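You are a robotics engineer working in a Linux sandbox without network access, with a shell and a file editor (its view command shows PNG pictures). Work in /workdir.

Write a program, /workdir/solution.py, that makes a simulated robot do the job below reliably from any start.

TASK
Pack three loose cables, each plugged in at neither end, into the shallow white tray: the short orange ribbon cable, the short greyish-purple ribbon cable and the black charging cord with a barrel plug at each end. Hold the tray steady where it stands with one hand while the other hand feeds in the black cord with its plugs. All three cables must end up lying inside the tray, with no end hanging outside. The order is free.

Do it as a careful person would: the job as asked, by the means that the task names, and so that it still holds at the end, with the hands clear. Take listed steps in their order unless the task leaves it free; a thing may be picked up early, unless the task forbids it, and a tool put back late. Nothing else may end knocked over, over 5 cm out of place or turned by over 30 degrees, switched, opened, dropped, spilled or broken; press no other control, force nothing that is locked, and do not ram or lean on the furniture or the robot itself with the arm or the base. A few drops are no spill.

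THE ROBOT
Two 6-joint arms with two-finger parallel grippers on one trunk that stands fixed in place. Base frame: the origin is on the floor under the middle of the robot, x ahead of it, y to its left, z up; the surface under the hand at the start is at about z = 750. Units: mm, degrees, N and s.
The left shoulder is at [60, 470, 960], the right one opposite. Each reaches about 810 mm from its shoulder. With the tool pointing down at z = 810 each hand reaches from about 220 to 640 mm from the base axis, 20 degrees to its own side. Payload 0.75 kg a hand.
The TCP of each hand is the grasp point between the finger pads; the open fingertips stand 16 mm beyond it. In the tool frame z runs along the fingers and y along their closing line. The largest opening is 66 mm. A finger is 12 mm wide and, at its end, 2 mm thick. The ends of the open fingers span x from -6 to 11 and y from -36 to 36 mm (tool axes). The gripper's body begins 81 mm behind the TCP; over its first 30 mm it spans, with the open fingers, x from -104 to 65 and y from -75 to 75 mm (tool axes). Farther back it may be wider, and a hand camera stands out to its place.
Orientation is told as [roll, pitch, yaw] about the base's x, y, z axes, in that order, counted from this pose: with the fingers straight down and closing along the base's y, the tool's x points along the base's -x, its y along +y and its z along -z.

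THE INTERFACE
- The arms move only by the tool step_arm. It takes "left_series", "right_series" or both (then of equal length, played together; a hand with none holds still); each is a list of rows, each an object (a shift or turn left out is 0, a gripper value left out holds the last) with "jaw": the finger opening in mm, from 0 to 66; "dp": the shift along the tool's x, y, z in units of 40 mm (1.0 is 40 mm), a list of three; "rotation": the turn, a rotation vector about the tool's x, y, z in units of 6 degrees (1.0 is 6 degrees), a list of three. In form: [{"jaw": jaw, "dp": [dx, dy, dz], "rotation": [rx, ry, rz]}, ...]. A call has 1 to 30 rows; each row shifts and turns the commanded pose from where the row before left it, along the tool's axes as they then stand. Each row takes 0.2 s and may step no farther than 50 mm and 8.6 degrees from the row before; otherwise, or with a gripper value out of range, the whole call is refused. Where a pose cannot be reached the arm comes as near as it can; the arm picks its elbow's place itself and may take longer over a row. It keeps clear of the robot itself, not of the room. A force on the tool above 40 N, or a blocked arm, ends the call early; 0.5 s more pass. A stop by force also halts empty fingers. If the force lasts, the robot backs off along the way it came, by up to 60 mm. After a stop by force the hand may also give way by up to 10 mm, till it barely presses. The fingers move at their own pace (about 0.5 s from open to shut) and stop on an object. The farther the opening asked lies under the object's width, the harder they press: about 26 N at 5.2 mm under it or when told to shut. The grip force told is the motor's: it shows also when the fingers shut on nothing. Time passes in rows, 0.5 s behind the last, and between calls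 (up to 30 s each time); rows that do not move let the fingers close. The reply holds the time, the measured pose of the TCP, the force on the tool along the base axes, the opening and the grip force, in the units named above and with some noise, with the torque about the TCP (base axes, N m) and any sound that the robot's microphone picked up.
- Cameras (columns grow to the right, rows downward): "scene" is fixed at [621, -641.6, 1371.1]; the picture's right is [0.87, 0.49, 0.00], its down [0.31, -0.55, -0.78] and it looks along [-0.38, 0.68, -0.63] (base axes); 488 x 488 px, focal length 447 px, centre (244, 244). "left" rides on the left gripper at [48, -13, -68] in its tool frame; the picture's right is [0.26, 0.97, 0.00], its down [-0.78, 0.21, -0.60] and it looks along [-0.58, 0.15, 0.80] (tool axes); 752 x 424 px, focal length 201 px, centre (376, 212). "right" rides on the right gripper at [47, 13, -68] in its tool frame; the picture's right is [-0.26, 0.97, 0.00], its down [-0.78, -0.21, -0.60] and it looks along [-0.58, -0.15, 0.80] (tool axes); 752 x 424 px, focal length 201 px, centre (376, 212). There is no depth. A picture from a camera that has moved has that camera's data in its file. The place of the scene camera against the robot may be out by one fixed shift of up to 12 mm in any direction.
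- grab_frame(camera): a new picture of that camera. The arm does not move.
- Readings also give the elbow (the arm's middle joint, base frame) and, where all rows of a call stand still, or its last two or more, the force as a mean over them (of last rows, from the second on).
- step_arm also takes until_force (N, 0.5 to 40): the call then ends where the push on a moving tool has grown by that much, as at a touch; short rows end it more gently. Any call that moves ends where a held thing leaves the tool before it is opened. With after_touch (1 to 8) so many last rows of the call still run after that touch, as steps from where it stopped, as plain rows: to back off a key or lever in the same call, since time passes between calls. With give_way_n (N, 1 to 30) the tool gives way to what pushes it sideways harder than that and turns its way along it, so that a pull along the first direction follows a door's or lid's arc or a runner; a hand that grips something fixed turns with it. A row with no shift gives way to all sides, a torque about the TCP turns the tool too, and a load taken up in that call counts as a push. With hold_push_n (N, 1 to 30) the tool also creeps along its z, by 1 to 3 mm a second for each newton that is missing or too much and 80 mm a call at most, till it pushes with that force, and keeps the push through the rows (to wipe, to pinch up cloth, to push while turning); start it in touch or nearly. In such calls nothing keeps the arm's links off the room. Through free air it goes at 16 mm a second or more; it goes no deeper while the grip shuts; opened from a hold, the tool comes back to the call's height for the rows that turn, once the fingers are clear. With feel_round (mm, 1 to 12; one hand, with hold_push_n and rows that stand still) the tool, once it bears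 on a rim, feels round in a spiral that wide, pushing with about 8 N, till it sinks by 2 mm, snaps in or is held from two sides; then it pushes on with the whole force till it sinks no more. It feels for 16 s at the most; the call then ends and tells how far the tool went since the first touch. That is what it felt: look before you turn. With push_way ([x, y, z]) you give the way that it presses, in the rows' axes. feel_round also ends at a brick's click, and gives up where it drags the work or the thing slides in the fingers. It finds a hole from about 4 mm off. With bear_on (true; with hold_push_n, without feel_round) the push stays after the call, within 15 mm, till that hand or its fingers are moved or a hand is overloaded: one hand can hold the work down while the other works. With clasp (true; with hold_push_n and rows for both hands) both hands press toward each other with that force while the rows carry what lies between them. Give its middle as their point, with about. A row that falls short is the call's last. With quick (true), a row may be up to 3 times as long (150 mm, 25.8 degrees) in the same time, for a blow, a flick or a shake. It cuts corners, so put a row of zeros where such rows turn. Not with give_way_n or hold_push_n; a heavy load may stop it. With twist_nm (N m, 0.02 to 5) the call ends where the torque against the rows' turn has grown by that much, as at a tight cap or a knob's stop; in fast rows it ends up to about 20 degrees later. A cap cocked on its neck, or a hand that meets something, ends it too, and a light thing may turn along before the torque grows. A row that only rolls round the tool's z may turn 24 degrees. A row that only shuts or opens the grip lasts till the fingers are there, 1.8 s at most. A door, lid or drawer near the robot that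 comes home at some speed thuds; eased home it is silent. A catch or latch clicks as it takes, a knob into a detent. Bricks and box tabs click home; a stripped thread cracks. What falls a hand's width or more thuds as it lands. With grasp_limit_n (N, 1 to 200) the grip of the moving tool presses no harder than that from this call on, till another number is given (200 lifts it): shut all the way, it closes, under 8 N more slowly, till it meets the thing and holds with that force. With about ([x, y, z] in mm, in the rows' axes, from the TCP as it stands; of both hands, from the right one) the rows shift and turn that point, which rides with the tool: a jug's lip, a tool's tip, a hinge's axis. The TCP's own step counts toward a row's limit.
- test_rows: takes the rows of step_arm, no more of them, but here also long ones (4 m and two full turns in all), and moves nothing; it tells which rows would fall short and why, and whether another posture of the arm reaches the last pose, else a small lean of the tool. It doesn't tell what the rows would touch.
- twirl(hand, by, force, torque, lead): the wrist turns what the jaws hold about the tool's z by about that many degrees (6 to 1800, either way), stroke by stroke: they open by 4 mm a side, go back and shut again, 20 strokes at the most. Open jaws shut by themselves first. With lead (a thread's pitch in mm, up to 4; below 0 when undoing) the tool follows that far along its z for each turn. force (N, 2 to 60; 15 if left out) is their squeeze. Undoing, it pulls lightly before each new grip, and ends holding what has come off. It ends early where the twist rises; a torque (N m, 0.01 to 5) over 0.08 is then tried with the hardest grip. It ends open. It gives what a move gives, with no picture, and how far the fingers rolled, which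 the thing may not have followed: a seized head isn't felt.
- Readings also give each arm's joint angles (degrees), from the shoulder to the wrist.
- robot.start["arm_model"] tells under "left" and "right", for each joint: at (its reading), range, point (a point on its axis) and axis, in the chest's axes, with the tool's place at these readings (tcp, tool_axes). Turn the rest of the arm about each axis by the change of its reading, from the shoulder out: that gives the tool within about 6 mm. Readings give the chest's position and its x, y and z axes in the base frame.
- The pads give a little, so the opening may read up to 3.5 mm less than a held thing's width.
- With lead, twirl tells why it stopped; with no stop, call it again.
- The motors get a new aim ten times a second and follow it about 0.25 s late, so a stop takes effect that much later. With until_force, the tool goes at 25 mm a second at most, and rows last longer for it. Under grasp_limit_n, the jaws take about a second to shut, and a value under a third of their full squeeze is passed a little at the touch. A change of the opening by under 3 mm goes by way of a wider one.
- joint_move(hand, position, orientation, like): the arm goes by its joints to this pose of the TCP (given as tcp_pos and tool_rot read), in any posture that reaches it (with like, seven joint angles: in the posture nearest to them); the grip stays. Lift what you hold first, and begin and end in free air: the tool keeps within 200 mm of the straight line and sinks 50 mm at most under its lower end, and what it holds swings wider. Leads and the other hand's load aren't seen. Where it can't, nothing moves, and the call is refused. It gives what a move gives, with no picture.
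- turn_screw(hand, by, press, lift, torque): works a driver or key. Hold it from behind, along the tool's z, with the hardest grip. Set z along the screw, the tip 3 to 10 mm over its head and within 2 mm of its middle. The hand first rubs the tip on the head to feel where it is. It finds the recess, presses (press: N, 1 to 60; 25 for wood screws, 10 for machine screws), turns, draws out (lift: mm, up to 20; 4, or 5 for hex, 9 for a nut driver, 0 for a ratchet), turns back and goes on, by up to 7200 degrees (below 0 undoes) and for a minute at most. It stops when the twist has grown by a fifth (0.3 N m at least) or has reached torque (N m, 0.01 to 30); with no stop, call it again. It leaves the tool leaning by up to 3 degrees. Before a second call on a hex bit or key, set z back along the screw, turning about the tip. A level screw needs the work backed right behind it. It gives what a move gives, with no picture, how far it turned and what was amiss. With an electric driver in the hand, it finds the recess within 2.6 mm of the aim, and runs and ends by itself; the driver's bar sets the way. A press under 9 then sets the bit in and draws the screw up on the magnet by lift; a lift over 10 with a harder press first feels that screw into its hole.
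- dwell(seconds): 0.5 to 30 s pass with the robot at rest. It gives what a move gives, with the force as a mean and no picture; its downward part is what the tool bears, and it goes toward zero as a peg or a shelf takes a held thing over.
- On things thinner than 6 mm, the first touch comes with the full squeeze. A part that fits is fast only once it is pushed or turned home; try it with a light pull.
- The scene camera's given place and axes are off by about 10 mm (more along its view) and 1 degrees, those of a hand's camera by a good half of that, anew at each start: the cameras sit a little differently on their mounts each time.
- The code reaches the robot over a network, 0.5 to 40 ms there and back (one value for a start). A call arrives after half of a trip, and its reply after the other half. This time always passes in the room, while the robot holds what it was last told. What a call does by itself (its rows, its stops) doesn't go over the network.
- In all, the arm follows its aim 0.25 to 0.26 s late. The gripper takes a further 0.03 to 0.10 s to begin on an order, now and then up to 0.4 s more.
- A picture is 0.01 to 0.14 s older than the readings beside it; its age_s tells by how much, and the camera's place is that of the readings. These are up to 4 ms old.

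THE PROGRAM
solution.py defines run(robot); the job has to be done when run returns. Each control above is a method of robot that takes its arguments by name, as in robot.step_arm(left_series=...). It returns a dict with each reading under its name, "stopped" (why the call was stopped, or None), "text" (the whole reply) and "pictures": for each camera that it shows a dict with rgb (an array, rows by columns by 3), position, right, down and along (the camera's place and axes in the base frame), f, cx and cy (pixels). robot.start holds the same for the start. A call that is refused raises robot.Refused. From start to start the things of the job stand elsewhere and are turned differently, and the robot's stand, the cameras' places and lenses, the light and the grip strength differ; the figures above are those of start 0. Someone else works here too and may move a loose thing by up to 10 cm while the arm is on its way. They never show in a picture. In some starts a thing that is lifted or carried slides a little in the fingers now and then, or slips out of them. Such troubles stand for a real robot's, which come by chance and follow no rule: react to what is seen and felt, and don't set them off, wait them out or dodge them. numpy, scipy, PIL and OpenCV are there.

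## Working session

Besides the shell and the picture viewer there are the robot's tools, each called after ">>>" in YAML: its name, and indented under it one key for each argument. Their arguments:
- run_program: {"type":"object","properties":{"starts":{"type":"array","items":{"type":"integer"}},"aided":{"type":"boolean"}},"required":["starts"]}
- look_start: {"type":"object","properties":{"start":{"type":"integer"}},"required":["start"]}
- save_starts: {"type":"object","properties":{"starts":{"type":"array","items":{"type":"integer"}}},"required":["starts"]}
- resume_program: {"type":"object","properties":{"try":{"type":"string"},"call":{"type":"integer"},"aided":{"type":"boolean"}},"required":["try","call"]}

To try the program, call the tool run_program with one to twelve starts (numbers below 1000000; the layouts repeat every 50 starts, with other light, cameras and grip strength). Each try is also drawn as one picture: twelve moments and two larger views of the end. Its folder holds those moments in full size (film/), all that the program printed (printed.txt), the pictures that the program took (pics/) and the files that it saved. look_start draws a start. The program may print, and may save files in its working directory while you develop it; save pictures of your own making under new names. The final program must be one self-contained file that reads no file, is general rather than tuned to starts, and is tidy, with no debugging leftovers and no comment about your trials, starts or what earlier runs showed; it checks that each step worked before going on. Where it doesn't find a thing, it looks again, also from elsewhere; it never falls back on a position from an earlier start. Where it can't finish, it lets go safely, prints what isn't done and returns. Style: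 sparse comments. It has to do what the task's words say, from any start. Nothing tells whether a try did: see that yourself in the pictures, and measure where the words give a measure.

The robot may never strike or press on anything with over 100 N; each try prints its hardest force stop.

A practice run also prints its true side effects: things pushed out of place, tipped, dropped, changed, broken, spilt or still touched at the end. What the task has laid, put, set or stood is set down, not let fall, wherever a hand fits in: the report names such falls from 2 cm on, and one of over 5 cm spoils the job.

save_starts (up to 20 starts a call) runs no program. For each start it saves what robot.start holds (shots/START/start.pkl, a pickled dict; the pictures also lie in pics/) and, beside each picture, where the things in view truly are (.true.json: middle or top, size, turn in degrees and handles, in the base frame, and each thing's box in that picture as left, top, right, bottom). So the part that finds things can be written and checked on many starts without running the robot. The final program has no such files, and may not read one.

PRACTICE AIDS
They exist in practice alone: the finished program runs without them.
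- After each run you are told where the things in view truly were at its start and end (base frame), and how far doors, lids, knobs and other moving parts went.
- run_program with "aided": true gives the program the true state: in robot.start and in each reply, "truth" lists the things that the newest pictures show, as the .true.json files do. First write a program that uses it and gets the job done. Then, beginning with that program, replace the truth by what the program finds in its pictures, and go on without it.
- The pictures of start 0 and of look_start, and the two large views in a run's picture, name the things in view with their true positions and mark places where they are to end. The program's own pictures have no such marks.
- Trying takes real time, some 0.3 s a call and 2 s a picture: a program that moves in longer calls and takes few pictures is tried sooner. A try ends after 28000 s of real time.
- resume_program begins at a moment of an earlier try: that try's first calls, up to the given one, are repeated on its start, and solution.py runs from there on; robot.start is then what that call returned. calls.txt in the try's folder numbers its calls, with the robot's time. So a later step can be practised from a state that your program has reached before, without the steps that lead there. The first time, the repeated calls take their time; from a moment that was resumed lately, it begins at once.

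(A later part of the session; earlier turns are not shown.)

```bash
cd /workdir; cat src/10_head.py src/20_arm.py src/25_shape.py src/30_view.py src/40_rig.py
```

```text
"""Packs two ribbon cables and a charging cord into a tray.

All lengths are mm in the base frame. A pose is (point, axes) of a hand's fingertips.
"""
from collections import namedtuple
from contextlib import suppress
from itertools import product

import cv2
import numpy as np
from scipy import ndimage
from scipy.optimize import least_squares
from scipy.spatial import cKDTree
from scipy.spatial.transform import Rotation

TABLE = 750.0
TIP = 16.0
JAW = 17.0
HANDS = ('left', 'right')
JOINTS = [0, 1, 3, 4, 5, 6]
DOWN = np.diag([-1.0, 1.0, -1.0])
UP = np.array([0.0, 0.0, 1.0])
STILL = {'dp': [0, 0, 0]}


class Trouble(Exception):
    """A step could not be done."""


class Stuck(Trouble):
    """A ribbon hangs on the fingers."""


def turn(v):
    return Rotation.from_rotvec(v).as_matrix()


def turn_of(R):
    return Rotation.from_matrix(R).as_rotvec()


def rpy(roll, pitch, yaw):
    return Rotation.from_euler('xyz', [roll, pitch, yaw], degrees=True).as_matrix() @ DOWN


def norm(v):
    return np.linalg.norm(v, axis=-1)


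def unit(v):
    v = np.asarray(v, float)
    return v / (norm(v)[..., None] + 1e-9)


def wrap(degrees):
    return (degrees + 180.0) % 360.0 - 180.0


def heading(v):
    return np.degrees(np.arctan2(v[..., 1], v[..., 0]))


def way(degrees):
    a = np.radians(degrees)
    return np.stack([np.cos(a), np.sin(a), 0 * a], -1)


def at_height(p, z):
    return np.array([p[0], p[1], z], float)


def run_length(points):
    return np.r_[0.0, np.cumsum(norm(np.diff(points, axis=0)))]


def resample(points, step):
    s = run_length(points)
    t = np.linspace(0, s[-1], max(2, int(round(s[-1] / step)) + 1))
    return np.stack([np.interp(t, s, c) for c in np.asarray(points).T], -1)


class Arm:
    """Kinematics of one arm, with its calibrated joint offsets and friction."""

    def __init__(self, start, hand):
        model = start['arm_model'][hand]
        chest = np.array(start['chest position'])
        self.hand = hand
        self.side = 1.0 if hand == 'left' else -1.0
        self.zero = np.radians(np.array(model['at'])[JOINTS])
        self.limits = np.radians(np.array(model['range'])[JOINTS])
        self.points = np.array(model['point'])[JOINTS] + chest
        self.axes = unit(np.array(model['axis'])[JOINTS])
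        self.axes0 = Rotation.from_matrix(np.array(model['tool_axes']).T).as_matrix()
        self.tip0 = np.array(model['tcp']) + chest + TIP * self.axes0[:, 2]
        self.shoulder = self.points[1]
        self.upper = norm(self.points[2] - self.points[1])
        self.fore = norm(self.points[4] - self.points[2])
        self.tool = norm(self.tip0 - self.points[4])
        self.cross = np.array([np.cross(a, np.eye(3)).T for a in self.axes])
        self.cross2 = self.cross @ self.cross
        self.offset = np.zeros(6)
        self.mount = np.zeros(6)
        self.lag = np.radians([[-0.2, -0.9, -0.4, -0.2, -0.35, -0.25], [0.2, 0.55, 0.6, 0.2, 0.25, 0.25]])
        self.run = np.zeros(6)
        self.read(start)
        self.resync()
        self.camera = self.camera_place(start['pictures'][hand])

    def forward(self, q):
        """Fingertip point, tool axes, Jacobian and joint places."""
        a = (q - self.zero)[:, None, None]
        turns = np.eye(3) + np.sin(a) * self.cross + (1 - np.cos(a)) * self.cross2
        R, t, axes, points = np.eye(3), np.zeros(3), [], []
        for Q, axis, c in zip(turns, self.axes, self.points):
            axes.append(R @ axis)
            points.append(R @ c + t)
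            t, R = t + R @ (c - Q @ c), R @ Q
        p, axes, points = R @ self.tip0 + t, np.array(axes), np.array(points)
        return p, R @ self.axes0, np.vstack([np.cross(axes, p - points).T, axes.T]), points

    def inverse(self, p, R, q):
        for _ in range(40):
            now, axes, J, _ = self.forward(q)
            error = np.r_[(p - now) / 300, turn_of(R @ axes.T)]
            if norm(error) < 1e-5:
                return q
            J = np.vstack([J[:3] / 300, J[3:]])
            step = np.linalg.solve(J.T @ J + 1e-5 * np.eye(6), J.T @ error)
            q = q + step * min(1.0, 0.4 / np.abs(step).max())
        return None

    def solve(self, p, R):
        """Elbow-up, wrist-down joint angles for many poses at once; NaN where out of reach."""
        p, R = np.broadcast_arrays(np.asarray(p, float)[..., None], R)
        d = p[..., 0] - self.tool * R[..., 2] - self.shoulder
        azimuth = np.arctan2(d[..., 1], d[..., 0])
        reach, bend = norm(d), np.arctan2(60, 300)
        with np.errstate(invalid='ignore'):
            inner = np.arccos((self.upper ** 2 + reach ** 2 - self.fore ** 2) / (2 * self.upper * reach))
            elbow = np.arccos((reach ** 2 - self.upper ** 2 - self.fore ** 2) / (2 * self.upper * self.fore))
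        lean = np.arctan2(norm(d[..., :2]), d[..., 2]) - inner
        out = way(np.degrees(azimuth))
        across = np.cross(UP, out)
        fore = np.sin(lean + elbow)[..., None] * out + np.cos(lean + elbow)[..., None] * UP
        under = np.cross(across, fore)
        z = R[..., 2]
        roll = np.arctan2(-(z * across).sum(-1), (z * under).sum(-1))
        hinge = np.cos(roll)[..., None] * across + np.sin(roll)[..., None] * under
        spin = np.arctan2((hinge * R[..., 0]).sum(-1), (hinge * R[..., 1]).sum(-1))
        pitch = np.arccos(np.clip((z * fore).sum(-1), -1, 1))
        s = -self.side
        return np.stack([s * azimuth, lean - bend, elbow + bend, -s * roll, pitch, s * spin], -1)

    def strain(self, q):
        """0 for an easy posture, rising toward the joints' limits; inf beyond them."""
        q = np.degrees(q)
        margins = np.stack([0.65 * (q[..., 2] - 36), 165 - q[..., 2], 1.3 * (69 - q[..., 1]), 122 - q[..., 4],
                            q[..., 4] - 8, 2 * (130 - np.abs(q[..., 3])), 2 * (171 - np.abs(q[..., 5]))], -1)
        margins = np.nan_to_num(margins, nan=-1.0)
        cost = np.maximum(0, 1 - margins / 22) ** 2 + 3 * np.maximum(0, 1 - margins / 9) ** 2
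        return np.where(margins.min(-1) < 0, np.inf, cost.sum(-1))

    def read(self, reply):
        h = self.hand
        R = rpy(*reply[h + '_tool_rot'])
        rough = np.radians(np.array(reply[h + '_joint angles'])[JOINTS])
        self.told = (np.array(reply[h + '_tcp_pos'], float), R)
        fine = self.inverse(self.told[0] + TIP * R[:, 2], R, rough)
        self.q = rough if fine is None or np.abs(fine - rough).max() > 0.02 else fine
        self.force = np.array(reply[h + '_force'])
        self.width = reply[h + '_gripper_width']
        self.grip = reply[h + '_grip_force']

    def camera_place(self, picture):
        axes = Rotation.from_matrix(np.array([picture[k] for k in ('right', 'down', 'along')]).T).as_matrix()
        p, R = self.forward(self.q)[:2]
        return R.T @ (np.array(picture['position']) - p), R.T @ axes

    def resync(self):
        self.command = self.told
        self.aim = self.q.copy()
        self.push, self.bias = np.zeros((2, 6))

    def pose(self):
        return self.forward(self.q + self.offset)[:2]

    def goal(self):
        return self.forward(self.aim + self.offset)[:2]

    def lags(self, q):
        """How far each joint trails when it runs down and up; the shoulder trails more the farther out it works."""
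        out = self.upper * np.sin(q[1] + 0.2) + self.fore * np.sin(q[1] + q[2])
        return self.lag - np.outer([0.028, 0.01], np.eye(6)[1]) * np.clip((out - 200) / 370, 0, 1.1) ** 2

    def learn_lag(self):
        """Learns from a move through free air. The robot shortens rows that near itself, and the command with them."""
        if norm(self.pose()[0] - self.goal()[0]) > 13:
            self.rows_to(self.q, self.push)
            return
        error = self.aim + self.push + self.bias - self.q - self.lags(self.aim)
        for j in np.flatnonzero(np.abs(self.run) > 0.015):
            up = int(self.run[j] > 0)
            self.lag[up, j] = np.clip(self.lag[up, j] + 0.35 * error[up, j], *((-0.03, 0.0), (0.0, 0.02))[up])

    def rows_to(self, aim, push):
        """The rows that take the commanded pose to these joint readings, led by push."""
        self.aim, self.push = aim, push
        p, R = self.forward(aim + push + self.bias)[:2]
        p = p - TIP * R[:, 2]
        (p0, R0), self.command = self.command, (p, R)
        spin = turn_of(R0.T @ R)
        n = int(max(norm(p - p0) / 46, np.degrees(norm(spin)) / 8.2)) + 1
        return [{'dp': ((R0 @ turn(spin * i / n)).T @ (p - p0) / (40 * n)).tolist(),
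                 'rotation': (np.degrees(spin) / (6 * n)).tolist()} for i in range(n)]


def box(x, y, z):
    return np.array([[a, b, c] for a in x for b in y for c in z], float)


def hand_solids(jaw, bulge=24):
    """Convex parts of a gripper as corner points, from the fingertips in tool axes."""
    solids = [box((-32, 32), (-77, 77), (-115, -87)), box((-33, 33), (-33, 33), (-235, -110)),
              box((-113, -30), (-30, 30), (-157, -100)), box((25, 66), (-24, 24), (-106, -78))]
    for s in (-1, 1):
        y = s * jaw / 2
        solids.append(np.vstack([box((-3, 8), (y, y + s * 3), (0,)), box((-17, 19), (y, y + s * 17), (-38,)),
                                 box((-25, 26), (y, y + s * bulge), (-57, -90))]))
    return solids


def finger_edges(jaw):
    """Points on the outer edges of both fingers."""
    return np.vstack([box((-3 - 0.37 * d, 8 + 0.29 * d), np.array([-1, 1]) * (jaw / 2 + 3 + 0.37 * d), (-d,))
                      for d in range(0, 41, 5)])


def hand_balls(jaw):
    """Balls (x, y, z, radius) that cover a gripper, in the same axes."""
    balls = [(0, y, -101, 27) for y in (-58, -30, 0, 30, 58)]
    balls += [(0, 0, z, 38) for z in (-135, -175, -215)]
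    balls += [(x, y, z, 27) for x, z in ((-88, -124), (-55, -134)) for y in (-8, 8)]
    balls += [(50, y, -92, 16) for y in (-10, 10)]
    for s in (-1, 1):
        y = s * jaw / 2
        balls += [(2, y + s * 2, -7, 7), (2, y + s * 5, -20, 13), (1, y + s * 9, -37, 20)]
        balls += [(x, y + s * 12, -64, 20) for x in (-10, 12)]
    return np.array(balls, float)


def balls_at(p, R, jaw):
    balls = hand_balls(jaw)
    return np.asarray(p)[..., None, :] + balls[:, :3] @ np.swapaxes(R, -1, -2), balls[:, 3]


def forearm_balls(arm, q):
    points = arm.forward(q)[3]
    t = np.linspace(0, 1, 8)[:, None]
    return points[2] * (1 - t) + points[4] * t, np.full(8, 36.0)


def slab_gap(centres, radii):
    """Distance to the plate that the arms stand on."""
    d = np.stack([centres[..., 0] - 177, centres[..., 2] - 835], -1)
    return (norm(np.maximum(d, 0)) - radii).min(-1)


def gap_between(a, b):
    squares = (a[0] ** 2).sum(-1)[..., None] + (b[0] ** 2).sum(-1) - 2 * a[0] @ b[0].T
    return (np.sqrt(squares.clip(0)) - a[1][:, None] - b[1]).min((-1, -2))


class Grid:
    """A top-down raster; columns run along x and rows along y."""

    def __init__(self, low, high, step):
        self.low, self.step = np.array(low[:2], float), step
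        self.size = tuple(int(n) for n in np.ceil((np.array(high[:2]) - self.low) / step))

    def world(self, cells):
        return self.low + np.asarray(cells) * self.step

    def cells(self, points):
        return (np.asarray(points)[..., :2] - self.low) / self.step

    def points(self, z):
        rows, columns = np.mgrid[:self.size[1], :self.size[0]]
        return np.dstack([self.world(np.dstack([columns, rows])), np.full(rows.shape, z)])

    def where(self, mask):
        return self.world(np.argwhere(mask)[:, ::-1])


class View:
    """A hand camera's picture, with its calibrated place and the pixels that the arms leave free."""

    def __init__(self, picture, arm, other):
        self.rgb = np.asarray(picture['rgb'], np.float32)
        f = picture['f']
        self.K = np.array([[f, 0, picture['cx'] - 0.5], [0, f, picture['cy'] - 0.5], [0, 0, 1]])
        self.arm, self.other = arm, other
        self.q, self.jaw, self.other_q, self.other_jaw = arm.q, arm.width, other.q, other.width
        self.on_tool = arm.camera_place(picture)
        self.place(arm.offset, arm.mount)
        self.mask_arms()

    def place(self, offset, mount):
        p, R = self.arm.forward(self.q + offset)[:2]
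        self.tool = (p, R)
        self.eye = p + R @ (self.on_tool[0] + mount[:3])
        self.axes = R @ turn(mount[3:]) @ self.on_tool[1]

    def mask_arms(self):
        p, R = self.tool
        solids = [p + s @ R.T for s in hand_solids(self.jaw, 30)[-2:]]
        p, R, _, joints = self.other.forward(self.other_q + self.other.offset)
        solids += [p + s @ R.T for s in hand_solids(self.other_jaw)]
        cube = box(*[(-34, 34)] * 3)
        solids += [np.vstack([joints[i] + cube, joints[j] + cube]) for i, j in ((1, 2), (2, 4))]
        solids.append(box((-100, 178), (-700, 700), (768, 835)))
        hidden = np.zeros(self.rgb.shape[:2], np.uint8)
        for solid in solids:
            c = (solid - self.eye) @ self.axes
            front, back = c[c[:, 2] > 4], c[c[:, 2] <= 4]
            if len(front) == 0:
                continue
            cuts = [a + (b - a) * (a[2] - 4) / (a[2] - b[2]) for a in front for b in back]
            c = np.vstack([front] + cuts) @ self.K.T
            cv2.fillConvexPoly(hidden, cv2.convexHull((c[:, :2] / c[:, 2:]).astype(np.int32)), 1)
        self.free = cv2.dilate(hidden, disc(4)) == 0
        self.on_tray = np.zeros_like(self.free)

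    def outline(self, tray):
        pixels = self.project(np.vstack([tray.sides(-2, z) for z in (TABLE + 1, tray.RIM)]))
        inside = np.zeros(self.free.shape, np.uint8)
        if (pixels != -99).all():
            cv2.fillConvexPoly(inside, cv2.convexHull(pixels.astype(np.int32)), 1)
        self.on_tray = (inside > 0) & self.free

    def project(self, points):
        c = (points - self.eye) @ self.axes @ self.K.T
        return np.where(c[..., 2:] > 10, c[..., :2] / np.maximum(c[..., 2:], 10), -99.0)

    def hit(self, pixels, z):
        rays = np.c_[pixels, np.ones(len(pixels))] @ np.linalg.inv(self.K).T @ self.axes.T
        return self.eye + rays * (z - self.eye[2]) / rays[:, 2:]

    def nearness(self):
        """For each pixel, one over the table's distance along the camera's axis."""
        rows, columns = np.indices(self.rgb.shape[:2], np.float32)
        a, b, c = self.axes[2] @ np.linalg.inv(self.K) / (TABLE - self.eye[2])
        return (a * columns + b * rows + c).astype(np.float32)

    def sample(self, image, points):
        """The image's values at these points, NaN where they aren't seen."""
        uv = self.project(points)
        return ndimage.map_coordinates(image, [uv[..., 1], uv[..., 0]], order=1, cval=np.nan)

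    def flatten(self, image, grid, z, outside=np.nan):
        plane = np.c_[np.eye(3)[:, :2] * grid.step, at_height(grid.low, z) - self.eye]
        H = self.K @ self.axes.T @ plane
        flat = cv2.warpPerspective(image, H, grid.size, flags=cv2.INTER_LINEAR | cv2.WARP_INVERSE_MAP,
                                   borderValue=(outside,) * 3)
< truncated lines 365-374 >
..., 2 * radius + 1))


def blur(image, mask, sigma):
    mask = mask.astype(np.float32)
    return (cv2.GaussianBlur(np.nan_to_num(image) * mask, (0, 0), sigma)
            / (cv2.GaussianBlur(mask, (0, 0), sigma) + 1e-4))


def grain_features(view):
    """Upright SIFT features of the table top: places, pixels and descriptors."""
    grid = Grid((170, view.eye[1] - 380), (680, view.eye[1] + 380), 1.0)
    top = view.rgb.max(2)
    coloured = ((top - view.rgb.min(2) > 0.2 * top) & (top > 45)).astype(np.uint8)
    grey = np.where(cv2.erode(coloured, disc(2)) > 0, np.log(view.rgb.mean(2) + 5), np.nan)
    grey = view.flatten(view.masked(grey), grid, TABLE)
    seen = np.isfinite(grey) & (norm(grid.points(TABLE) - view.eye) < 460)
    detail = blur(grey, seen, 1.2) - blur(grey, seen, 8)
    detail = detail / np.sqrt(blur(detail ** 2, seen, 14) + 0.004 ** 2) * seen
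    image = np.clip(128 + 40 * detail, 0, 255).astype(np.uint8)
    sift = cv2.SIFT_create(nfeatures=2500, contrastThreshold=0.02)
    keys = {k.pt: k for k in sift.detect(image, cv2.erode(seen.astype(np.uint8), disc(5)))}
    if len(keys) < 20:
        return None
    for key in keys.values():
        key.angle = 0
    keys, descriptors = sift.compute(image, list(keys.values()))
    places = grid.world([k.pt for k in keys])
    pixels = view.project(np.c_[places, np.full(len(places), TABLE)])
    return places.astype(np.float32), pixels, unit(descriptors).astype(np.float32)


def match_features(a, b):
    if a is None or b is None:
        return None
    likeness = a[2] @ b[2].T
    for k in (0, 1):
        likeness[np.abs(a[0][:, None, k] - b[0][None, :, k]) > 80] = 0
    rows = np.arange(len(likeness))
    best = likeness.argmax(1)
    first = likeness[rows, best].copy()
    likeness[rows, best] = 0
    rows = rows[1 - first < 0.55 * (1 - likeness.max(1))]
    if len(rows) < 14:
        return None
    agree = cv2.findHomography(a[0][rows], b[0][best[rows]], cv2.RANSAC, 2.0)[1]
    rows = rows[agree[:, 0] > 0]
    if len(rows) < 14:
        return None
    rows = rows[np.linspace(0, len(rows) - 1, min(len(rows), 60)).astype(int)]
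    return a[1][rows], b[1][best[rows]]


def calibrate(views, arms):
    """Fits joint offsets and camera mounts so that all views agree on the table; returns the misfit."""
    for view in views:
        if not hasattr(view, 'features'):
            view.features = grain_features(view)
    pairs = [(a, b, match_features(a.features, b.features)) for i, a in enumerate(views) for b in views[:i]]
    pairs = [p for p in pairs if p[2] is not None]
    if any(sum(arm in (a.arm, b.arm) for a, b, _ in pairs) < 12 for arm in arms):
        return np.inf
    spread = np.tile(np.r_[np.radians([0.8, 0.4, 0.4, 3, 1.5, 2.5]), 5, 5, 5, np.radians([0.5] * 3)], 2)

    def misfit(x):
        x = (x * spread).reshape(2, 2, 6)
        for view in views:
            view.place(*x[arms.index(view.arm)])
        errors = []
        for a, b, (u, v) in pairs:
            p, q = a.hit(u, TABLE), b.hit(v, TABLE)
            errors.append((p - q)[:, :2] * (500 / (norm(p - a.eye) + norm(q - b.eye)))[:, None])
        return np.vstack(errors).ravel()

    x = np.zeros(24)
    for _ in range(8):
        r = misfit(x)
        J = np.array([(misfit(x + 1e-3 * e) - r) / 1e-3 for e in np.eye(24)]).T
        w = 0.1 / (1 + (r / max(0.7, 2 * np.median(np.abs(r)))) ** 2)
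        x = x - np.linalg.solve(J.T @ (J * w[:, None]) + np.eye(24), J.T @ (r * w) + x)
    error = np.median(norm(misfit(x).reshape(-1, 2)))
    for arm, (offset, mount) in zip(arms, (x * spread).reshape(2, 2, 6)):
        arm.offset, arm.mount = offset, mount
    for view in views:
        view.mask_arms()
    return error


def leaning(lean, yaw):
    """Tool axes for a yaw, with the hand's body leaning toward lean (degrees along x and y)."""
    lean, yaw = np.asarray(lean, float), np.asarray(yaw, float)
    tilt = np.radians(np.stack([-lean[..., 1], lean[..., 0], 0 * lean[..., 0]], -1))
    spin = np.radians(yaw)[..., None] * UP
    return (turn(tilt.reshape(-1, 3)).reshape(tilt.shape + (3,))
            @ turn(spin.reshape(-1, 3)).reshape(spin.shape + (3,)) @ DOWN)


LEANS = np.array([(x, y) for x in range(-49, 50, 7) for y in range(-49, 50, 7) if np.hypot(x, y) < 52], float)


class Rig:
    """Both arms: planning clear postures, moving and looking."""

    def __init__(self, robot):
        self.robot = robot
        self.arms = [Arm(robot.start, hand) for hand in HANDS]
        self.left, self.right = self.arms
        self.random = np.random.default_rng(0)

    def other(self, arm):
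        return self.right if arm is self.left else self.left

    def snap(self, arm):
        picture = self.robot.grab_frame(camera=arm.hand)['pictures'][arm.hand]
        return View(picture, arm, self.other(arm))

    def send(self, rows, **options):
        """Plays rows {arm: [...]} in as few calls as may be."""
        count = max(len(r) for r in rows.values())
        rows = {arm: r + [STILL] * (count - len(r)) for arm, r in rows.items()}
        for i in range(0, count, 30):
            reply = self.robot.step_arm(**{arm.hand + '_series': r[i:i + 30] for arm, r in rows.items()}, **options)
            for arm in self.arms:
                arm.read(reply)
            if reply['stopped']:
                for arm in rows:
                    arm.resync()
                raise Trouble(reply['stopped'])

    def rows_along(self, arm, path, speed):
        """Eased rows through joint postures, leading each joint by its friction."""
        path = np.vstack([arm.aim + arm.offset, path])
        cost = [0.0]
        for a, b in zip(path[:-1], path[1:]):
            poses = [arm.forward(a + t * (b - a))[:2] for t in np.linspace(0, 1, 4)]
            cost.append(1e-6 + sum(max(norm(p - o) / speed, np.degrees(norm(turn_of(O.T @ R))) / min(6.0, speed / 2.5))
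                                   for (o, O), (p, R) in zip(poses[:-1], poses[1:])))
        cost = np.cumsum(cost)
        n = int(np.ceil(cost[-1])) + 2
        weights = np.minimum(np.arange(1, n + 1), np.arange(n, 0, -1)).clip(max=3)
        while cost[-1] * weights.max() / weights.sum() > 1.02:
            n += 1
            weights = np.minimum(np.arange(1, n + 1), np.arange(n, 0, -1)).clip(max=3)
        times = cost[-1] * np.cumsum(weights) / weights.sum()
        rows, arm.run = [], np.zeros(6)
        for q in np.stack([np.interp(times, cost, c) for c in path.T], -1) - arm.offset:
            step = q - arm.aim
            arm.run = np.where(step * arm.run >= 0, arm.run + step, step)
            low, high = arm.lags(q)
            push = np.where(np.abs(arm.run) > 0.01, np.where(step > 0, high, low),
                            np.clip(arm.push + 4 * step, low, high))
            rows += arm.rows_to(q, push)
        return rows

    def play(self, paths, speed=28.0, jaw=None, wait=0, free=True):
        rows = {arm: self.rows_along(arm, path, speed) + [STILL] * wait for arm, path in paths.items()}
        if jaw is not None:
            for r in rows.values():
                r[0]['jaw'] = float(jaw)
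        self.send(rows)
        for arm in paths if free else ():
            arm.learn_lag()

    def settle(self, arm, within=2.2):
        """Nudges the joints that keep the fingertips from where they were sent."""
        for _ in range(3):
            if norm(arm.pose()[0] - arm.goal()[0]) < within:
                break
            error = arm.aim - arm.q
            off = norm(arm.forward(arm.q)[2][:3].T) * np.abs(error) > 1.2
            low, high = arm.lags(arm.aim)
            arm.bias = np.clip(arm.bias + 0.8 * error * off, -0.05, 0.05)
            push = np.where(off, 0.6 * np.where(error > 0, high, low) + 0.4 * arm.push, arm.push)
            self.send({arm: arm.rows_to(arm.aim, push) + [STILL]})
        if norm(arm.pose()[0] - arm.goal()[0]) > 9:
            raise Trouble('the %s hand does not get to its place' % arm.hand)

    def jaws(self, arm, width, wait=2, **options):
        self.send({arm: [{'jaw': float(width)}] + [STILL] * wait}, **options)

    def joints(self, arm, p, R):
        q = arm.solve(p, R)
        q = None if np.isnan(q).any() else arm.inverse(p, R, q)
        if q is None:
            raise Trouble('a pose is out of reach')
        return q

    def line(self, arm, p, R=None):
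        """Postures along the straight line from the present aim."""
        p0, R0 = arm.goal()
        spin = np.zeros(3) if R is None else turn_of(R0.T @ R)
        q, path = arm.aim + arm.offset, []
        for t in np.linspace(0, 1, int(norm(p - p0) / 12) + 2)[1:]:
            q = arm.inverse(p0 + t * (p - p0), R0 @ turn(t * spin), q)
            if q is None:
                raise Trouble('a line leaves the reach')
            path.append(q)
        return path

    def slide(self, arm, p, R=None, speed=12.0, **options):
        self.play({arm: self.line(arm, p, R)}, speed, **options)

    def obstacle(self, arm, q=None):
        """The balls of the other arm."""
        other = self.other(arm)
        q = other.q + other.offset if q is None else q
        hand, forearm = balls_at(*other.forward(q)[:2], other.width), forearm_balls(other, q)
        return np.vstack([hand[0], forearm[0]]), np.r_[hand[1], forearm[1]]

    def awkwardness(self, arm, p, R, jaw, obstacle=None):
        """Cost of poses by joint limits and nearness to the plate, the table and the other arm."""
        q = arm.solve(p, R)
        centres, radii = balls_at(p, R, jaw)
        body = radii > 14
        gap = np.minimum(slab_gap(centres, radii) - 6, (centres[..., body, 2] - radii[body]).min(-1) - TABLE + 6)
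        others, sizes = self.obstacle(arm) if obstacle is None else obstacle
        near = cKDTree(centres.reshape(-1, 3)[::3]).query(others, distance_upper_bound=170)[0] < 170
        if near.any():
            gap = np.minimum(gap, gap_between((centres, radii), (others[near], sizes[near])) - 8)
        return q, arm.strain(q) + np.where(gap < 0, np.inf, 2 * np.maximum(0, 1 - gap / 22) ** 2)

    def plan(self, arm, points, yaws, jaw, tray, ends=(1.0, 0.5)):
        """The easiest postures through fingertip points and yaws, leaning as needed: cost and leans."""
        points, yaws = np.asarray(points, float), np.asarray(yaws, float)
        obstacle = self.obstacle(arm)
        change = norm(LEANS[:, None] - LEANS)
        change = np.where(change < 15, (change / 20) ** 2, np.inf)
        total, back, before = None, [], None
        for i, (p, yaw) in enumerate(zip(points, yaws)):
            R = leaning(LEANS, np.full(len(LEANS), yaw))
            q, cost = self.awkwardness(arm, p, R, jaw, obstacle)
            gap = tray.finger_gap(p, R, jaw if i in (0, len(points) - 1) else 5)
            cost = cost + np.where(gap < 0.5, np.inf, 2 * np.maximum(0, 1 - gap / 6) ** 2)
            weight = ends[0] if i == 0 else ends[1] if i == len(points) - 1 else 0.15
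            across = np.abs(LEANS @ way(yaw + 90)[:2])
            cost = cost + weight * ((norm(LEANS) / 35) ** 2 + (across / 18) ** 2)
            if i == 0:
                total = cost
            else:
                jump = np.nan_to_num(np.abs(q[:, None] - before).max(-1), nan=9.0) > 1.2
                steps = total[None] + np.where(jump, np.inf, change)
                back.append(steps.argmin(1))
                total = steps.min(1) + cost
            before = q
            if np.isinf(total.min()):
                return np.inf, None
        picks = [total.argmin()]
        for b in back[::-1]:
            picks.append(b[picks[-1]])
        return total.min(), LEANS[picks[::-1]]

    def is_clear(self, arm, path, floor):
        obstacle, start = self.obstacle(arm), arm.aim + arm.offset
        for a, b in zip([start] + path[:-1], path):
            for t in np.linspace(0, 1, int(np.abs(b - a).max() / 0.06) + 2)[1:]:
                q = a + t * (b - a)
                p, R = arm.forward(q)[:2]
                hand = balls_at(p, R, arm.width)
                if (p[2] < floor or slab_gap(*hand) < 3 or gap_between(hand, obstacle) < 4
                        or gap_between(forearm_balls(arm, q), obstacle) < 4):
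                    return False
        return True

    def way_to(self, arm, q):
        """Postures through free air to q, by a detour if the direct way isn't clear; None if there is none."""
        start = arm.aim + arm.offset
        (p0, R0), (p1, R1) = arm.goal(), arm.forward(q)[:2]
        floor = min(p0[2], p1[2], TABLE + 60) - 4
        aside = np.array([0, arm.side, 0])
        middle = np.array([330, 0, 0])
        for shift in (None, 50 * UP, 40 * UP + 70 * aside, 90 * UP + 140 * aside, 130 * UP + 220 * aside):
            path = [q]
            if shift is not None:
                vias = [arm.inverse(p + shift + (middle - p) * [norm(shift) / 400, 0, 0], R, s)
                        for p, R, s in ((p0, R0, start), (p1, R1, q))]
                path = [v for v in vias if v is not None and np.isfinite(arm.strain(v))] + path
            if self.is_clear(arm, path, floor):
                return path
        return None

    def travel(self, arm, q, jaw=None, speed=32.0, wait=0):
        path = self.way_to(arm, q)
        if path is None:
            raise Trouble('no clear way for the %s hand' % arm.hand)
        arm.bias = np.zeros(6)
        self.play({arm: path}, speed, jaw, wait)

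    def park(self, arm):
        q = self.joints(arm, np.array([340, arm.side * 330 + 50, 930.0]), rpy(0, 0, -arm.side * 20))
        if np.abs(q - arm.aim - arm.offset).max() > 0.02:
            self.travel(arm, q)

    def descend(self, arm, z, push):
        """Lowers the fingertips to z, or till they stall with about this force beyond the friction; tells which."""
        for _ in range(16):
            before = arm.pose()[0][2]
            if before < z + 0.9:
                break
            self.slide(arm, arm.goal()[0] - UP * min(before - z + 0.7, 2.5), speed=4, free=False)
            now = arm.pose()[0][2]
            if arm.force[2] > (5.5 if before - now < 0.5 else 10) + push or arm.goal()[0][2] < now - 9 - push:
                return True
        return False

    def sink(self, arm, z):
        """Lowers the fingertips to z or to a touch, where the push is taken off so that they can open and shut."""
        if self.descend(arm, z, 1):
            self.send({arm: arm.rows_to(arm.q, 0.8 * arm.push)})

    def let_go(self, arm, opening=JAW):
        """Opens the hand and draws it up clear."""
        for attempt in range(3):
            try:
                if arm.width < opening - 2:
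                    self.jaws(arm, opening, wait=1)
                p, R = arm.goal()
                back = unit(UP - R[:, 2])
                self.slide(arm, p + 16 * unit(back + UP), speed=7)
                self.slide(arm, p + back * max(24, (TABLE + 68 - p[2]) / back[2]), speed=16)
                return
            except Trouble:
                if attempt == 2:
                    raise
```

```bash
cd /workdir; cat src/45_look.py src/50_find.py src/55_trace.py
```

```text
SURVEY = np.array([(380, 330, 960, 0, 0, 0), (330, 290, 835, 12, -12, -25), (300, 320, 950, 0, 0, -125),
                   (430, 250, 900, -15, 0, 20), (420, 110, 970, -18, 12, 55), (300, 110, 830, 0, 0, 30),
                   (290, 80, 930, 0, 10, -95), (400, 140, 845, 0, 0, -55)], float)


def survey(rig):
    """Looks at the table from many postures with both hands and calibrates the arms on it."""
    views = []
    for attempt in range(3):
        for i in range(len(SURVEY)):
            goals = {}
            for arm, pose in zip(rig.arms, (SURVEY[i], SURVEY[i - 4])):
                x, y, z, lean_x, lean_y, yaw = pose + attempt * np.array([-12, 10, 12, 0, 0, 12])
                s = arm.side
                goals[arm] = rig.joints(arm, np.array([x, s * y + 30, z]), leaning((lean_x, s * lean_y), s * yaw))
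            if not views:
                for arm, q in goals.items():
                    rig.travel(arm, q, jaw=0)
            else:
                rig.play({arm: [q] for arm, q in goals.items()}, 36.0, wait=1)
            views += [rig.snap(arm) for arm in rig.arms]
        if calibrate(views[-24:], rig.arms) < 1.3:
            for view in views:
                view.place(view.arm.offset, view.arm.mount)
            return views
    raise Trouble('the hand cameras could not be calibrated')


def in_sight(eyes, points, centres, radii):
    """Whether the lines from eyes to points pass all balls."""
    rays = points - eyes[:, None]
    to = np.broadcast_to(centres - eyes[:, None], (len(eyes),) + centres.shape[-2:])
    along = np.clip(unit(rays) @ np.swapaxes(to, 1, 2), 0, norm(rays)[..., None])
    return ((to ** 2).sum(-1)[:, None] - along ** 2 > radii ** 2).all(-1)


def outlooks(rig, arm, target, points, distances):
    """Postures that aim the camera at the target: joints, cost, eyes and which points each one sees."""
    place, axes = arm.camera
    ray = unit(axes @ [0, -0.6, 1])
    level = Rotation.align_vectors([-UP], [ray])[0].as_matrix()
    slopes = [(0, 0)] + [t * way(a + t)[:2] for t, n in ((13, 6), (25, 12), (37, 12)) for a in np.arange(n) * 360 / n]
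    rolls = np.arange(0, 360, 20) + rig.random.uniform(0, 20)
    R = (leaning(np.repeat(slopes, len(rolls), 0), np.tile(rolls, len(slopes))) @ DOWN) @ level
    eyes = np.vstack([target - d * R @ ray for d in distances])
    R = np.vstack([R] * len(distances))
    p = eyes - R @ place
    obstacle = rig.obstacle(arm)
    q, cost = rig.awkwardness(arm, p, R, 0, (obstacle[0], obstacle[1] + 6))
    good = np.isfinite(cost) & (p[:, 2] > TABLE + 55)
    q, cost, eyes, p, R = q[good], cost[good], eyes[good], p[good], R[good]
    c = (points - eyes[:, None]) @ (R @ axes)
    seen = (np.abs(c[..., 0]) < 1.5 * c[..., 2]) & (np.abs(c[..., 1]) < 1.02 * c[..., 2])
    fingers, radii = balls_at(p, R, 0)
    seen &= in_sight(eyes, points, fingers[:, -10:], 0.85 * radii[-10:]) & in_sight(eyes, points, *obstacle)
    return q, cost, eyes, seen


def ring(centre, radius):
    spokes = np.vstack([way(np.arange(0, 360, 30)), 0.5 * way(np.arange(0, 360, 60))])
    return at_height(centre, TABLE + 8) + radius * spokes


def watch(rig, arm, points):
    """Pictures of these points from eyes that are spread so as to tell heights."""
    middle = at_height((points.min(0) + points.max(0)) / 2, TABLE + 10)
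    farthest = at_height(points[norm(points - middle).argmax()], TABLE + 10) - middle
    count = int(np.clip(norm(farthest) / 75 + 2.9, 3, 6))
    targets = [middle] if count < 5 else [middle, middle + 0.55 * farthest, middle - 0.55 * farthest]
    q, cost, eyes, seen = map(np.concatenate, zip(*[outlooks(rig, arm, t, points, (195, 250)) for t in targets]))
    rays = eyes[:, None] - points
    slope = (rays[..., :2] / rays[..., 2:]) @ way(np.arange(0, 180, 45))[:, :2].T
    weight = (seen * (235 * rays[..., 2] / norm(rays) ** 2).clip(max=1) ** 3)[..., None]
    terms = np.stack([weight + 0 * slope, weight * slope, weight * slope ** 2])
    known = np.zeros_like(terms[:, 0]) + np.array([0.1, 0, 0.01])[:, None, None]
    views = []
    for _ in range(count + 8):
        if len(views) == count or not np.isfinite(cost).any():
            break
        a, b, c = known[:, None] + terms
        worth = np.log(a * (a * c - b * b)).mean((1, 2))
        i = np.argmax(worth - 0.3 * cost - 0.12 * np.abs(q - arm.aim).max(1))
        cost[i] = np.inf
        if rig.way_to(arm, q[i]) is not None:
            rig.travel(arm, q[i], jaw=0, speed=36.0, wait=1)
            views.append(rig.snap(arm))
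            known += terms[:, i]
    if not views:
        raise Trouble('the %s hand finds no place to look from' % arm.hand)
    return views


class Tray:
    HALF = np.array([75.0, 55.0])
    WALL = 2.5
    ROUND = 8.0
    RIM = TABLE + 20

    def __init__(self, x, y, yaw):
        self.centre, self.yaw = np.array([x, y, TABLE]), yaw
        self.axes = way(yaw + np.array([0, 90]))

    def local(self, points):
        return (np.asarray(points)[..., :2] - self.centre[:2]) @ self.axes[:, :2].T

    def world(self, local, z=TABLE):
        return self.centre + np.asarray(local) @ self.axes + (z - TABLE) * UP

    def outside(self, points):
        """Signed distance from the outer outline."""
        d = np.abs(self.local(points)) - (self.HALF - self.ROUND)
        return norm(np.maximum(d, 0)) + np.minimum(d.max(-1), 0) - self.ROUND

    def finger_gap(self, p, R, jaw):
        """How far fingers at these poses keep from the walls, all inside or all outside."""
        points = p + finger_edges(jaw) @ np.swapaxes(R, -1, -2)
        depth, above = self.outside(points), points[..., 2] - self.RIM
        return np.maximum(np.maximum(depth, above).min(-1), np.maximum(-depth - self.WALL, above).min(-1))

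    def sides(self, grow, z):
        """Points along the four straight sides, moved out by grow."""
        t = np.linspace(-0.85, 0.85, 24)[:, None]
        return np.vstack([self.world(s * (self.HALF + grow) * n + t * self.HALF * n[::-1], z)
                          for n in np.eye(2) for s in (-1, 1)])


def sharpness(view, points):
    """How well a view resolves the table at these points."""
    rays = view.eye - points
    return np.minimum(1.0, (280 * rays[..., 2] / (rays ** 2).sum(-1)).clip(0) ** 3)


def fuse(views, images, grid, z, tray=None):
    """Weighted sum of the views' images on a level, the sum of the weights and that of their squares."""
    points = grid.points(z)
    coarse = cv2.resize(points, None, fx=0.2, fy=0.2, interpolation=cv2.INTER_AREA)
    walls = tray is not None and z < Tray.RIM
    depth = tray.outside(points) if walls else None
    total, weight, squares = np.zeros((3,) + points.shape[:2], np.float32)
    for view, image in zip(views, images):
        flat = view.flatten(image, grid, z)
        seen = np.isfinite(flat)
        if walls:
            at_rim = tray.outside(points + (view.eye - points) * (Tray.RIM - z) / (view.eye[2] - z))
            seen &= np.where(depth < -1, at_rim < -Tray.WALL - 0.5, at_rim > 0.5)
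        w = cv2.resize(sharpness(view, coarse).astype(np.float32), grid.size) * seen
        total += w * np.nan_to_num(flat)
        weight += w
        squares += w * w
    return total, weight, squares


def greyness(view):
    top = view.rgb.max(2)
    colour = (top - view.rgb.min(2)) / (top + 1)
    return np.clip((0.33 - colour) / 0.14, 0, 1) * np.clip((top - 35) / 30, 0, 1)


def find_tray(views, low=(170, -350), high=(640, 520)):
    """A grey rectangle of the tray's size amid colour, then its rim's exact place."""
    grid = Grid(low, high, 3.0)
    total, weight, _ = fuse(views, [v.masked(greyness(v)) for v in views], grid, TABLE + 10)
    grey = (total - 0.5 * weight) / (weight + 0.03)
    patch = Grid((-120, -120), (123, 123), 3.0).points(0)
    best = (0.6, None)
    for yaw in range(0, 180, 4):
        depth = Tray(0, 0, yaw).outside(patch)
        edge, ring = (depth < -3) & (depth > -30), (depth > 5) & (depth < 22)
        kernel = (0.7 * edge / edge.sum() + 0.3 * (depth < 0) / (depth < 0).sum() - ring / ring.sum())
        fit = cv2.filter2D(grey, -1, kernel.astype(np.float32), borderType=cv2.BORDER_CONSTANT)
        _, top, _, cell = cv2.minMaxLoc(fit)
        if top > best[0]:
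            best = (top, Tray(*grid.world(cell), yaw))
    return None if best[1] is None else fit_rim(views, best[1])


def fit_rim(views, tray):
    """Moves the tray's outline onto the bright line of its rim; None if that doesn't show."""
    views = sorted(views, key=lambda v: -sharpness(v, tray.centre))[:8]
    images = [v.masked(cv2.GaussianBlur(np.log(v.rgb.min(2) + 12), (0, 0), 0.6)) for v in views]
    for reach in (7, 4, 3):
        shifts = np.arange(-reach - 3, reach + 3.01, 0.25)
        points = np.array([tray.sides(s - Tray.WALL / 2, Tray.RIM) for s in shifts])
        weights = np.array([sharpness(v, points[0]) for v in views])[:, None]
        profiles = np.array([v.sample(image, points) for v, image in zip(views, images)])
        ridge = 2 * profiles[:, 12:-12] - profiles[:, :-24] - profiles[:, 24:]
        weights = weights * np.isfinite(ridge).all(1, keepdims=True)
        ridge = (np.nan_to_num(ridge).clip(-1, 1) * weights).sum(0) / (weights.sum(0) + 0.1)
        ridge = ridge.reshape(len(ridge), 16, 6).mean(2)
        moves, strength = shifts[12:-12][ridge.argmax(0)], ridge.max(0).clip(0, 0.4)
        middles = [tray.sides(g - Tray.WALL / 2, Tray.RIM).reshape(16, 6, 3).mean(1) for g in (0, 1)]
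        rim = middles[0] + moves[:, None] * (middles[1] - middles[0])
        start = np.r_[tray.centre[:2], tray.yaw]
        fit = least_squares(lambda x: np.r_[(Tray(*x).outside(rim) + Tray.WALL / 2) * strength / 0.4,
                                            0.02 * (x - start)], start, loss='cauchy', f_scale=0.7)
        tray = Tray(*fit.x)
    on_rim = (np.abs(tray.outside(rim) + Tray.WALL / 2) < 1.5) & (strength > 0.12)
    return tray if on_rim.sum() >= 8 and on_rim.reshape(2, 8).sum(1).min() >= 2 else None


def darkness(view):
    """Black lines, allowing for how they fade with distance, and black plugs."""
    top = cv2.GaussianBlur(view.rgb.max(2), (0, 0), 0.6)
    close, wide = (cv2.morphologyEx(top, cv2.MORPH_CLOSE, disc(r)) for r in (4, 8))
    around = np.minimum(close, cv2.medianBlur(top.astype(np.uint8), 13) + 4.0)
    line = (around - top) / np.maximum(around - 22, 45) / np.clip(165 * view.nearness(), 0.45, 0.78)
    return np.maximum((line - 0.35) / 0.55, (0.42 - (top + 4) / (wide + 4)) / 0.18).clip(0, 1)


def usual(image, where, otherwise):
    return np.median(image[where]) if where.any() else otherwise


def orangeness(view):
    """Thin things that are redder than the wood or the tray."""
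    r, g, b = np.moveaxis(cv2.GaussianBlur(np.log(view.rgb + 12), (0, 0), 1.0), -1, 0)
    red = r - g
    least = np.where(view.on_tray, usual(red, view.on_tray, 0) + 0.08, usual(red, (r - b > 0.4) & view.free, 0.3) - 0.03)
    ground = np.maximum(cv2.morphologyEx(red, cv2.MORPH_OPEN, disc(9)), least)
    return np.clip((red - ground - 0.05) / 0.2, 0, 1) * np.clip((r - np.log(55)) / 0.4, 0, 1)


def purpleness(view):
    """Thin bluish-grey things, darker than their ground but not black; they stand out less on grey than on wood."""
    r, g, b = np.moveaxis(cv2.GaussianBlur(np.log(view.rgb + 12), (0, 0), 1.0), -1, 0)
    ground = cv2.morphologyEx(b - r, cv2.MORPH_OPEN, disc(7))
    ground = np.where(view.on_tray, np.maximum(ground, usual(b - r, view.on_tray, 0) - 0.02), ground)
    warmth = (-ground).clip(0, 0.8)
    blue = (b - r - ground) / (0.11 + 0.55 * warmth)
    dim_red, dim_blue = (cv2.morphologyEx(c, cv2.MORPH_CLOSE, disc(7)) - c for c in (r, b))
    return (np.clip((blue - 0.2) / 0.8, 0, 1) * np.clip((0.35 - (g - r)) / 0.15, 0, 1)
            * np.clip(dim_red / 0.25, 0, 1) * np.clip((0.8 - 0.7 * warmth - dim_blue) / 0.15, 0, 1))


def woodiness(view):
    r, g, b = np.moveaxis(view.rgb, -1, 0)
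    return ((r > g) & (r > 1.12 * b) & (r > 40)).astype(np.float32)


def matness(view):
    r, g, b = np.moveaxis(view.rgb, -1, 0)
    return ((g > 1.5 * r) & (g > 50)).astype(np.float32)


def grounds(views, grid, tray):
    """Where the table shows wood, with the tray on it, and where it shows a mat."""
    masks = []
    for kind in (woodiness, matness):
        total, weight = fuse(views, [v.masked(kind(v)) for v in views], grid, TABLE, tray)[:2]
        masks.append(total > 0.6 * weight + 1e-6)
    return masks[0] | (tray.outside(grid.points(0)) < 5), masks[1]


def plain(mask, grid):
    """A ground without its edges, the thin things on it filled in."""
    return cv2.erode(cv2.dilate(mask.astype(np.uint8), disc(int(15 / grid.step))), disc(int(21 / grid.step))) > 0


class Field:
    """How well all views agree on a kind of thing, at each place above plain ground."""
    UNSEEN = 0.15

    def __init__(self, views, kind, low, high, tray, step=1.5, top=54.0):
        self.views, self.grid, self.rise = views, Grid(low, high, step), 2 * step
        for view in views:
            view.outline(tray)
        images = [v.masked(np.sqrt(kind(v))) for v in views]
        self.levels = np.arange(TABLE + 1.5, TABLE + top, self.rise)
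        total, self.weight, squares = np.moveaxis([fuse(views, images, self.grid, z, tray) for z in self.levels], 1, 0)
        value = ((total + 0.05 * self.UNSEEN ** 0.5) / (self.weight + 0.05)) ** 2
        witnesses = self.weight ** 2 / (squares + 1e-9)
        value = np.minimum(value, 0.32 + 1.5 * (witnesses - 1).clip(0))
        wood, mat = grounds(views, self.grid, tray)
        heights = self.levels[:, None, None]
        over_plain = np.where(heights < TABLE + 7, plain(wood, self.grid) | plain(mat, self.grid),
                              plain(wood | mat, self.grid))
        self.depth = tray.outside(self.grid.points(0))
        wall = (np.abs(self.depth + Tray.WALL / 2) < 2.5) & (heights < Tray.RIM)
        afloat = heights - TABLE - 10 - 26 * np.clip(1.2 - self.depth / 75, 0, 1)
        value = value * np.clip(1 - afloat / 25, 0, 1)
        self.value = np.where(over_plain & ~wall, value, np.minimum(value, self.UNSEEN))

    def at(self, points, volume=None):
        cells = self.grid.cells(points)
        levels = (points[..., 2] - self.levels[0]) / self.rise
        return ndimage.map_coordinates(self.value if volume is None else volume,
                                       [levels, cells[..., 1], cells[..., 0]], order=1)


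STRIDE = 4.0


def extend(field, path, longest, bend, level):
    """The best smooth continuation of a path along the field's ridge, by beam search."""
    swerves = np.array([(a, b) for a in np.linspace(-bend, bend, 7) for b in (-bend / 2, 0, bend / 2)])
    prices = 0.25 * ((swerves / bend) ** 2).sum(1)
    paths, scores = path[None], np.zeros(1)
    best = (0.0, path)
    while paths.shape[1] * STRIDE < longest and scores[0] > best[0] - 2.5:
        last = unit(paths[:, -1] - paths[:, -2])
        pitch = np.radians(np.clip(0.9 * np.degrees(np.arcsin(last[:, 2:])) + swerves[:, 1], -65, 65))[..., None]
        steps = way(heading(last)[:, None] + swerves[:, 0]) * np.cos(pitch) + UP * np.sin(pitch)
        ends = paths[:, -1:] + STRIDE * steps
        ends[..., 2] = ends[..., 2].clip(TABLE + 2, field.levels[-1])
        found = field.at(ends) - level - 0.0015 * (ends[..., 2] - TABLE)
        totals = scores[:, None] + found - prices - 0.4 * steps[..., 2] ** 2
        rows, columns = np.unravel_index(np.argsort(-totals, None)[:700], totals.shape)
        ends, totals, found = ends[rows, columns], totals[rows, columns], found[rows, columns]
        if paths.shape[1] > 4:
            apart = paths[rows, :-3] - ends[:, None]
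            sight = unit(sum(sharpness(v, ends[0]) * unit(v.eye - ends[0]) for v in field.views))
            nearest = norm(apart - 0.93 * (apart @ sight)[..., None] * sight).min(1)
            totals = totals - (np.maximum(found, 0) + 0.1) * np.clip((5.0 - nearest) / 1.5, 0, 1)
        order = np.argsort(-totals)
        keys = np.c_[np.round(ends / [1.5, 1.5, 2.5]), np.round(heading(ends - paths[rows, -1]) / 20)][order]
        keep = order[np.sort(np.unique(keys, axis=0, return_index=True)[1])][:120]
        paths, scores = np.concatenate([paths[rows[keep]], ends[keep, None]], 1), totals[keep]
        if scores[0] > best[0]:
            best = (scores[0], paths[0])
    return best


def traces(field, longest, bend, level=0.25, count=4, where=True):
    """Cables in the field as (score, points), the best first."""
    flat, levels = (field.value * where).max(0), (field.value * where).argmax(0)
    seeds = cv2.GaussianBlur(flat * field.weight.min(0).clip(0, 1), (0, 0), 1.0) * (flat > level + 0.1)
    places = field.grid.points(0)
    found = []
    for _ in range(count):
        row, column = np.unravel_index(seeds.argmax(), seeds.shape)
        if seeds[row, column] <= 0:
            break
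        seed = at_height(places[row, column], field.levels[levels[row, column]])
        rays = way(np.arange(0, 180, 10))
        along = rays[field.at(seed + np.arange(-10, 11, 2)[:, None, None] * rays).sum(0).argmax()]
        path = extend(field, np.array([seed - STRIDE * along, seed]), longest, bend, level)[1]
        path = extend(field, path[::-1], longest, bend, level)[1]
        found.append(((field.at(path) - level).sum(), path))
        near = cKDTree(path[:, :2]).query(places[..., :2], distance_upper_bound=12)[0]
        seeds = seeds * np.isinf(near)
    return sorted(found, key=lambda f: -f[0])


def bridged(field, pieces, longest, level):
    """The first piece, joined to another across a gap where something covers the cable, if that makes sense."""
    first = pieces[0]
    best = ((field.at(first) - level).sum() + 3, first)
    apart = [p for p in pieces[1:] if len(p) > 8 and np.median(cKDTree(first).query(p)[0]) > 10]
    for a, b in ((first[::s], p[::t]) for p in apart for s in (1, -1) for t in (1, -1)):
        before, after = np.cumsum(field.at(a) - level), np.cumsum(field.at(b[::-1]) - level)[::-1]
        for i, j in product(range(max(3, len(a) - 18), len(a)), range(min(18, len(b) - 3))):
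            gap = b[j] - a[i]
            bends = wrap(heading(np.array([a[i] - a[i - 3], b[j + 3] - b[j]])) - heading(gap))
            score = before[i] + after[j] - 0.05 * norm(gap) - ((bends / 35) ** 2).sum()
            if score > best[0] and norm(gap) < 55 and (i + len(b) - j) * STRIDE + norm(gap) < longest:
                best = (score, resample(np.vstack([a[:i + 1], b[j:]]), STRIDE))
    return best[1]
```

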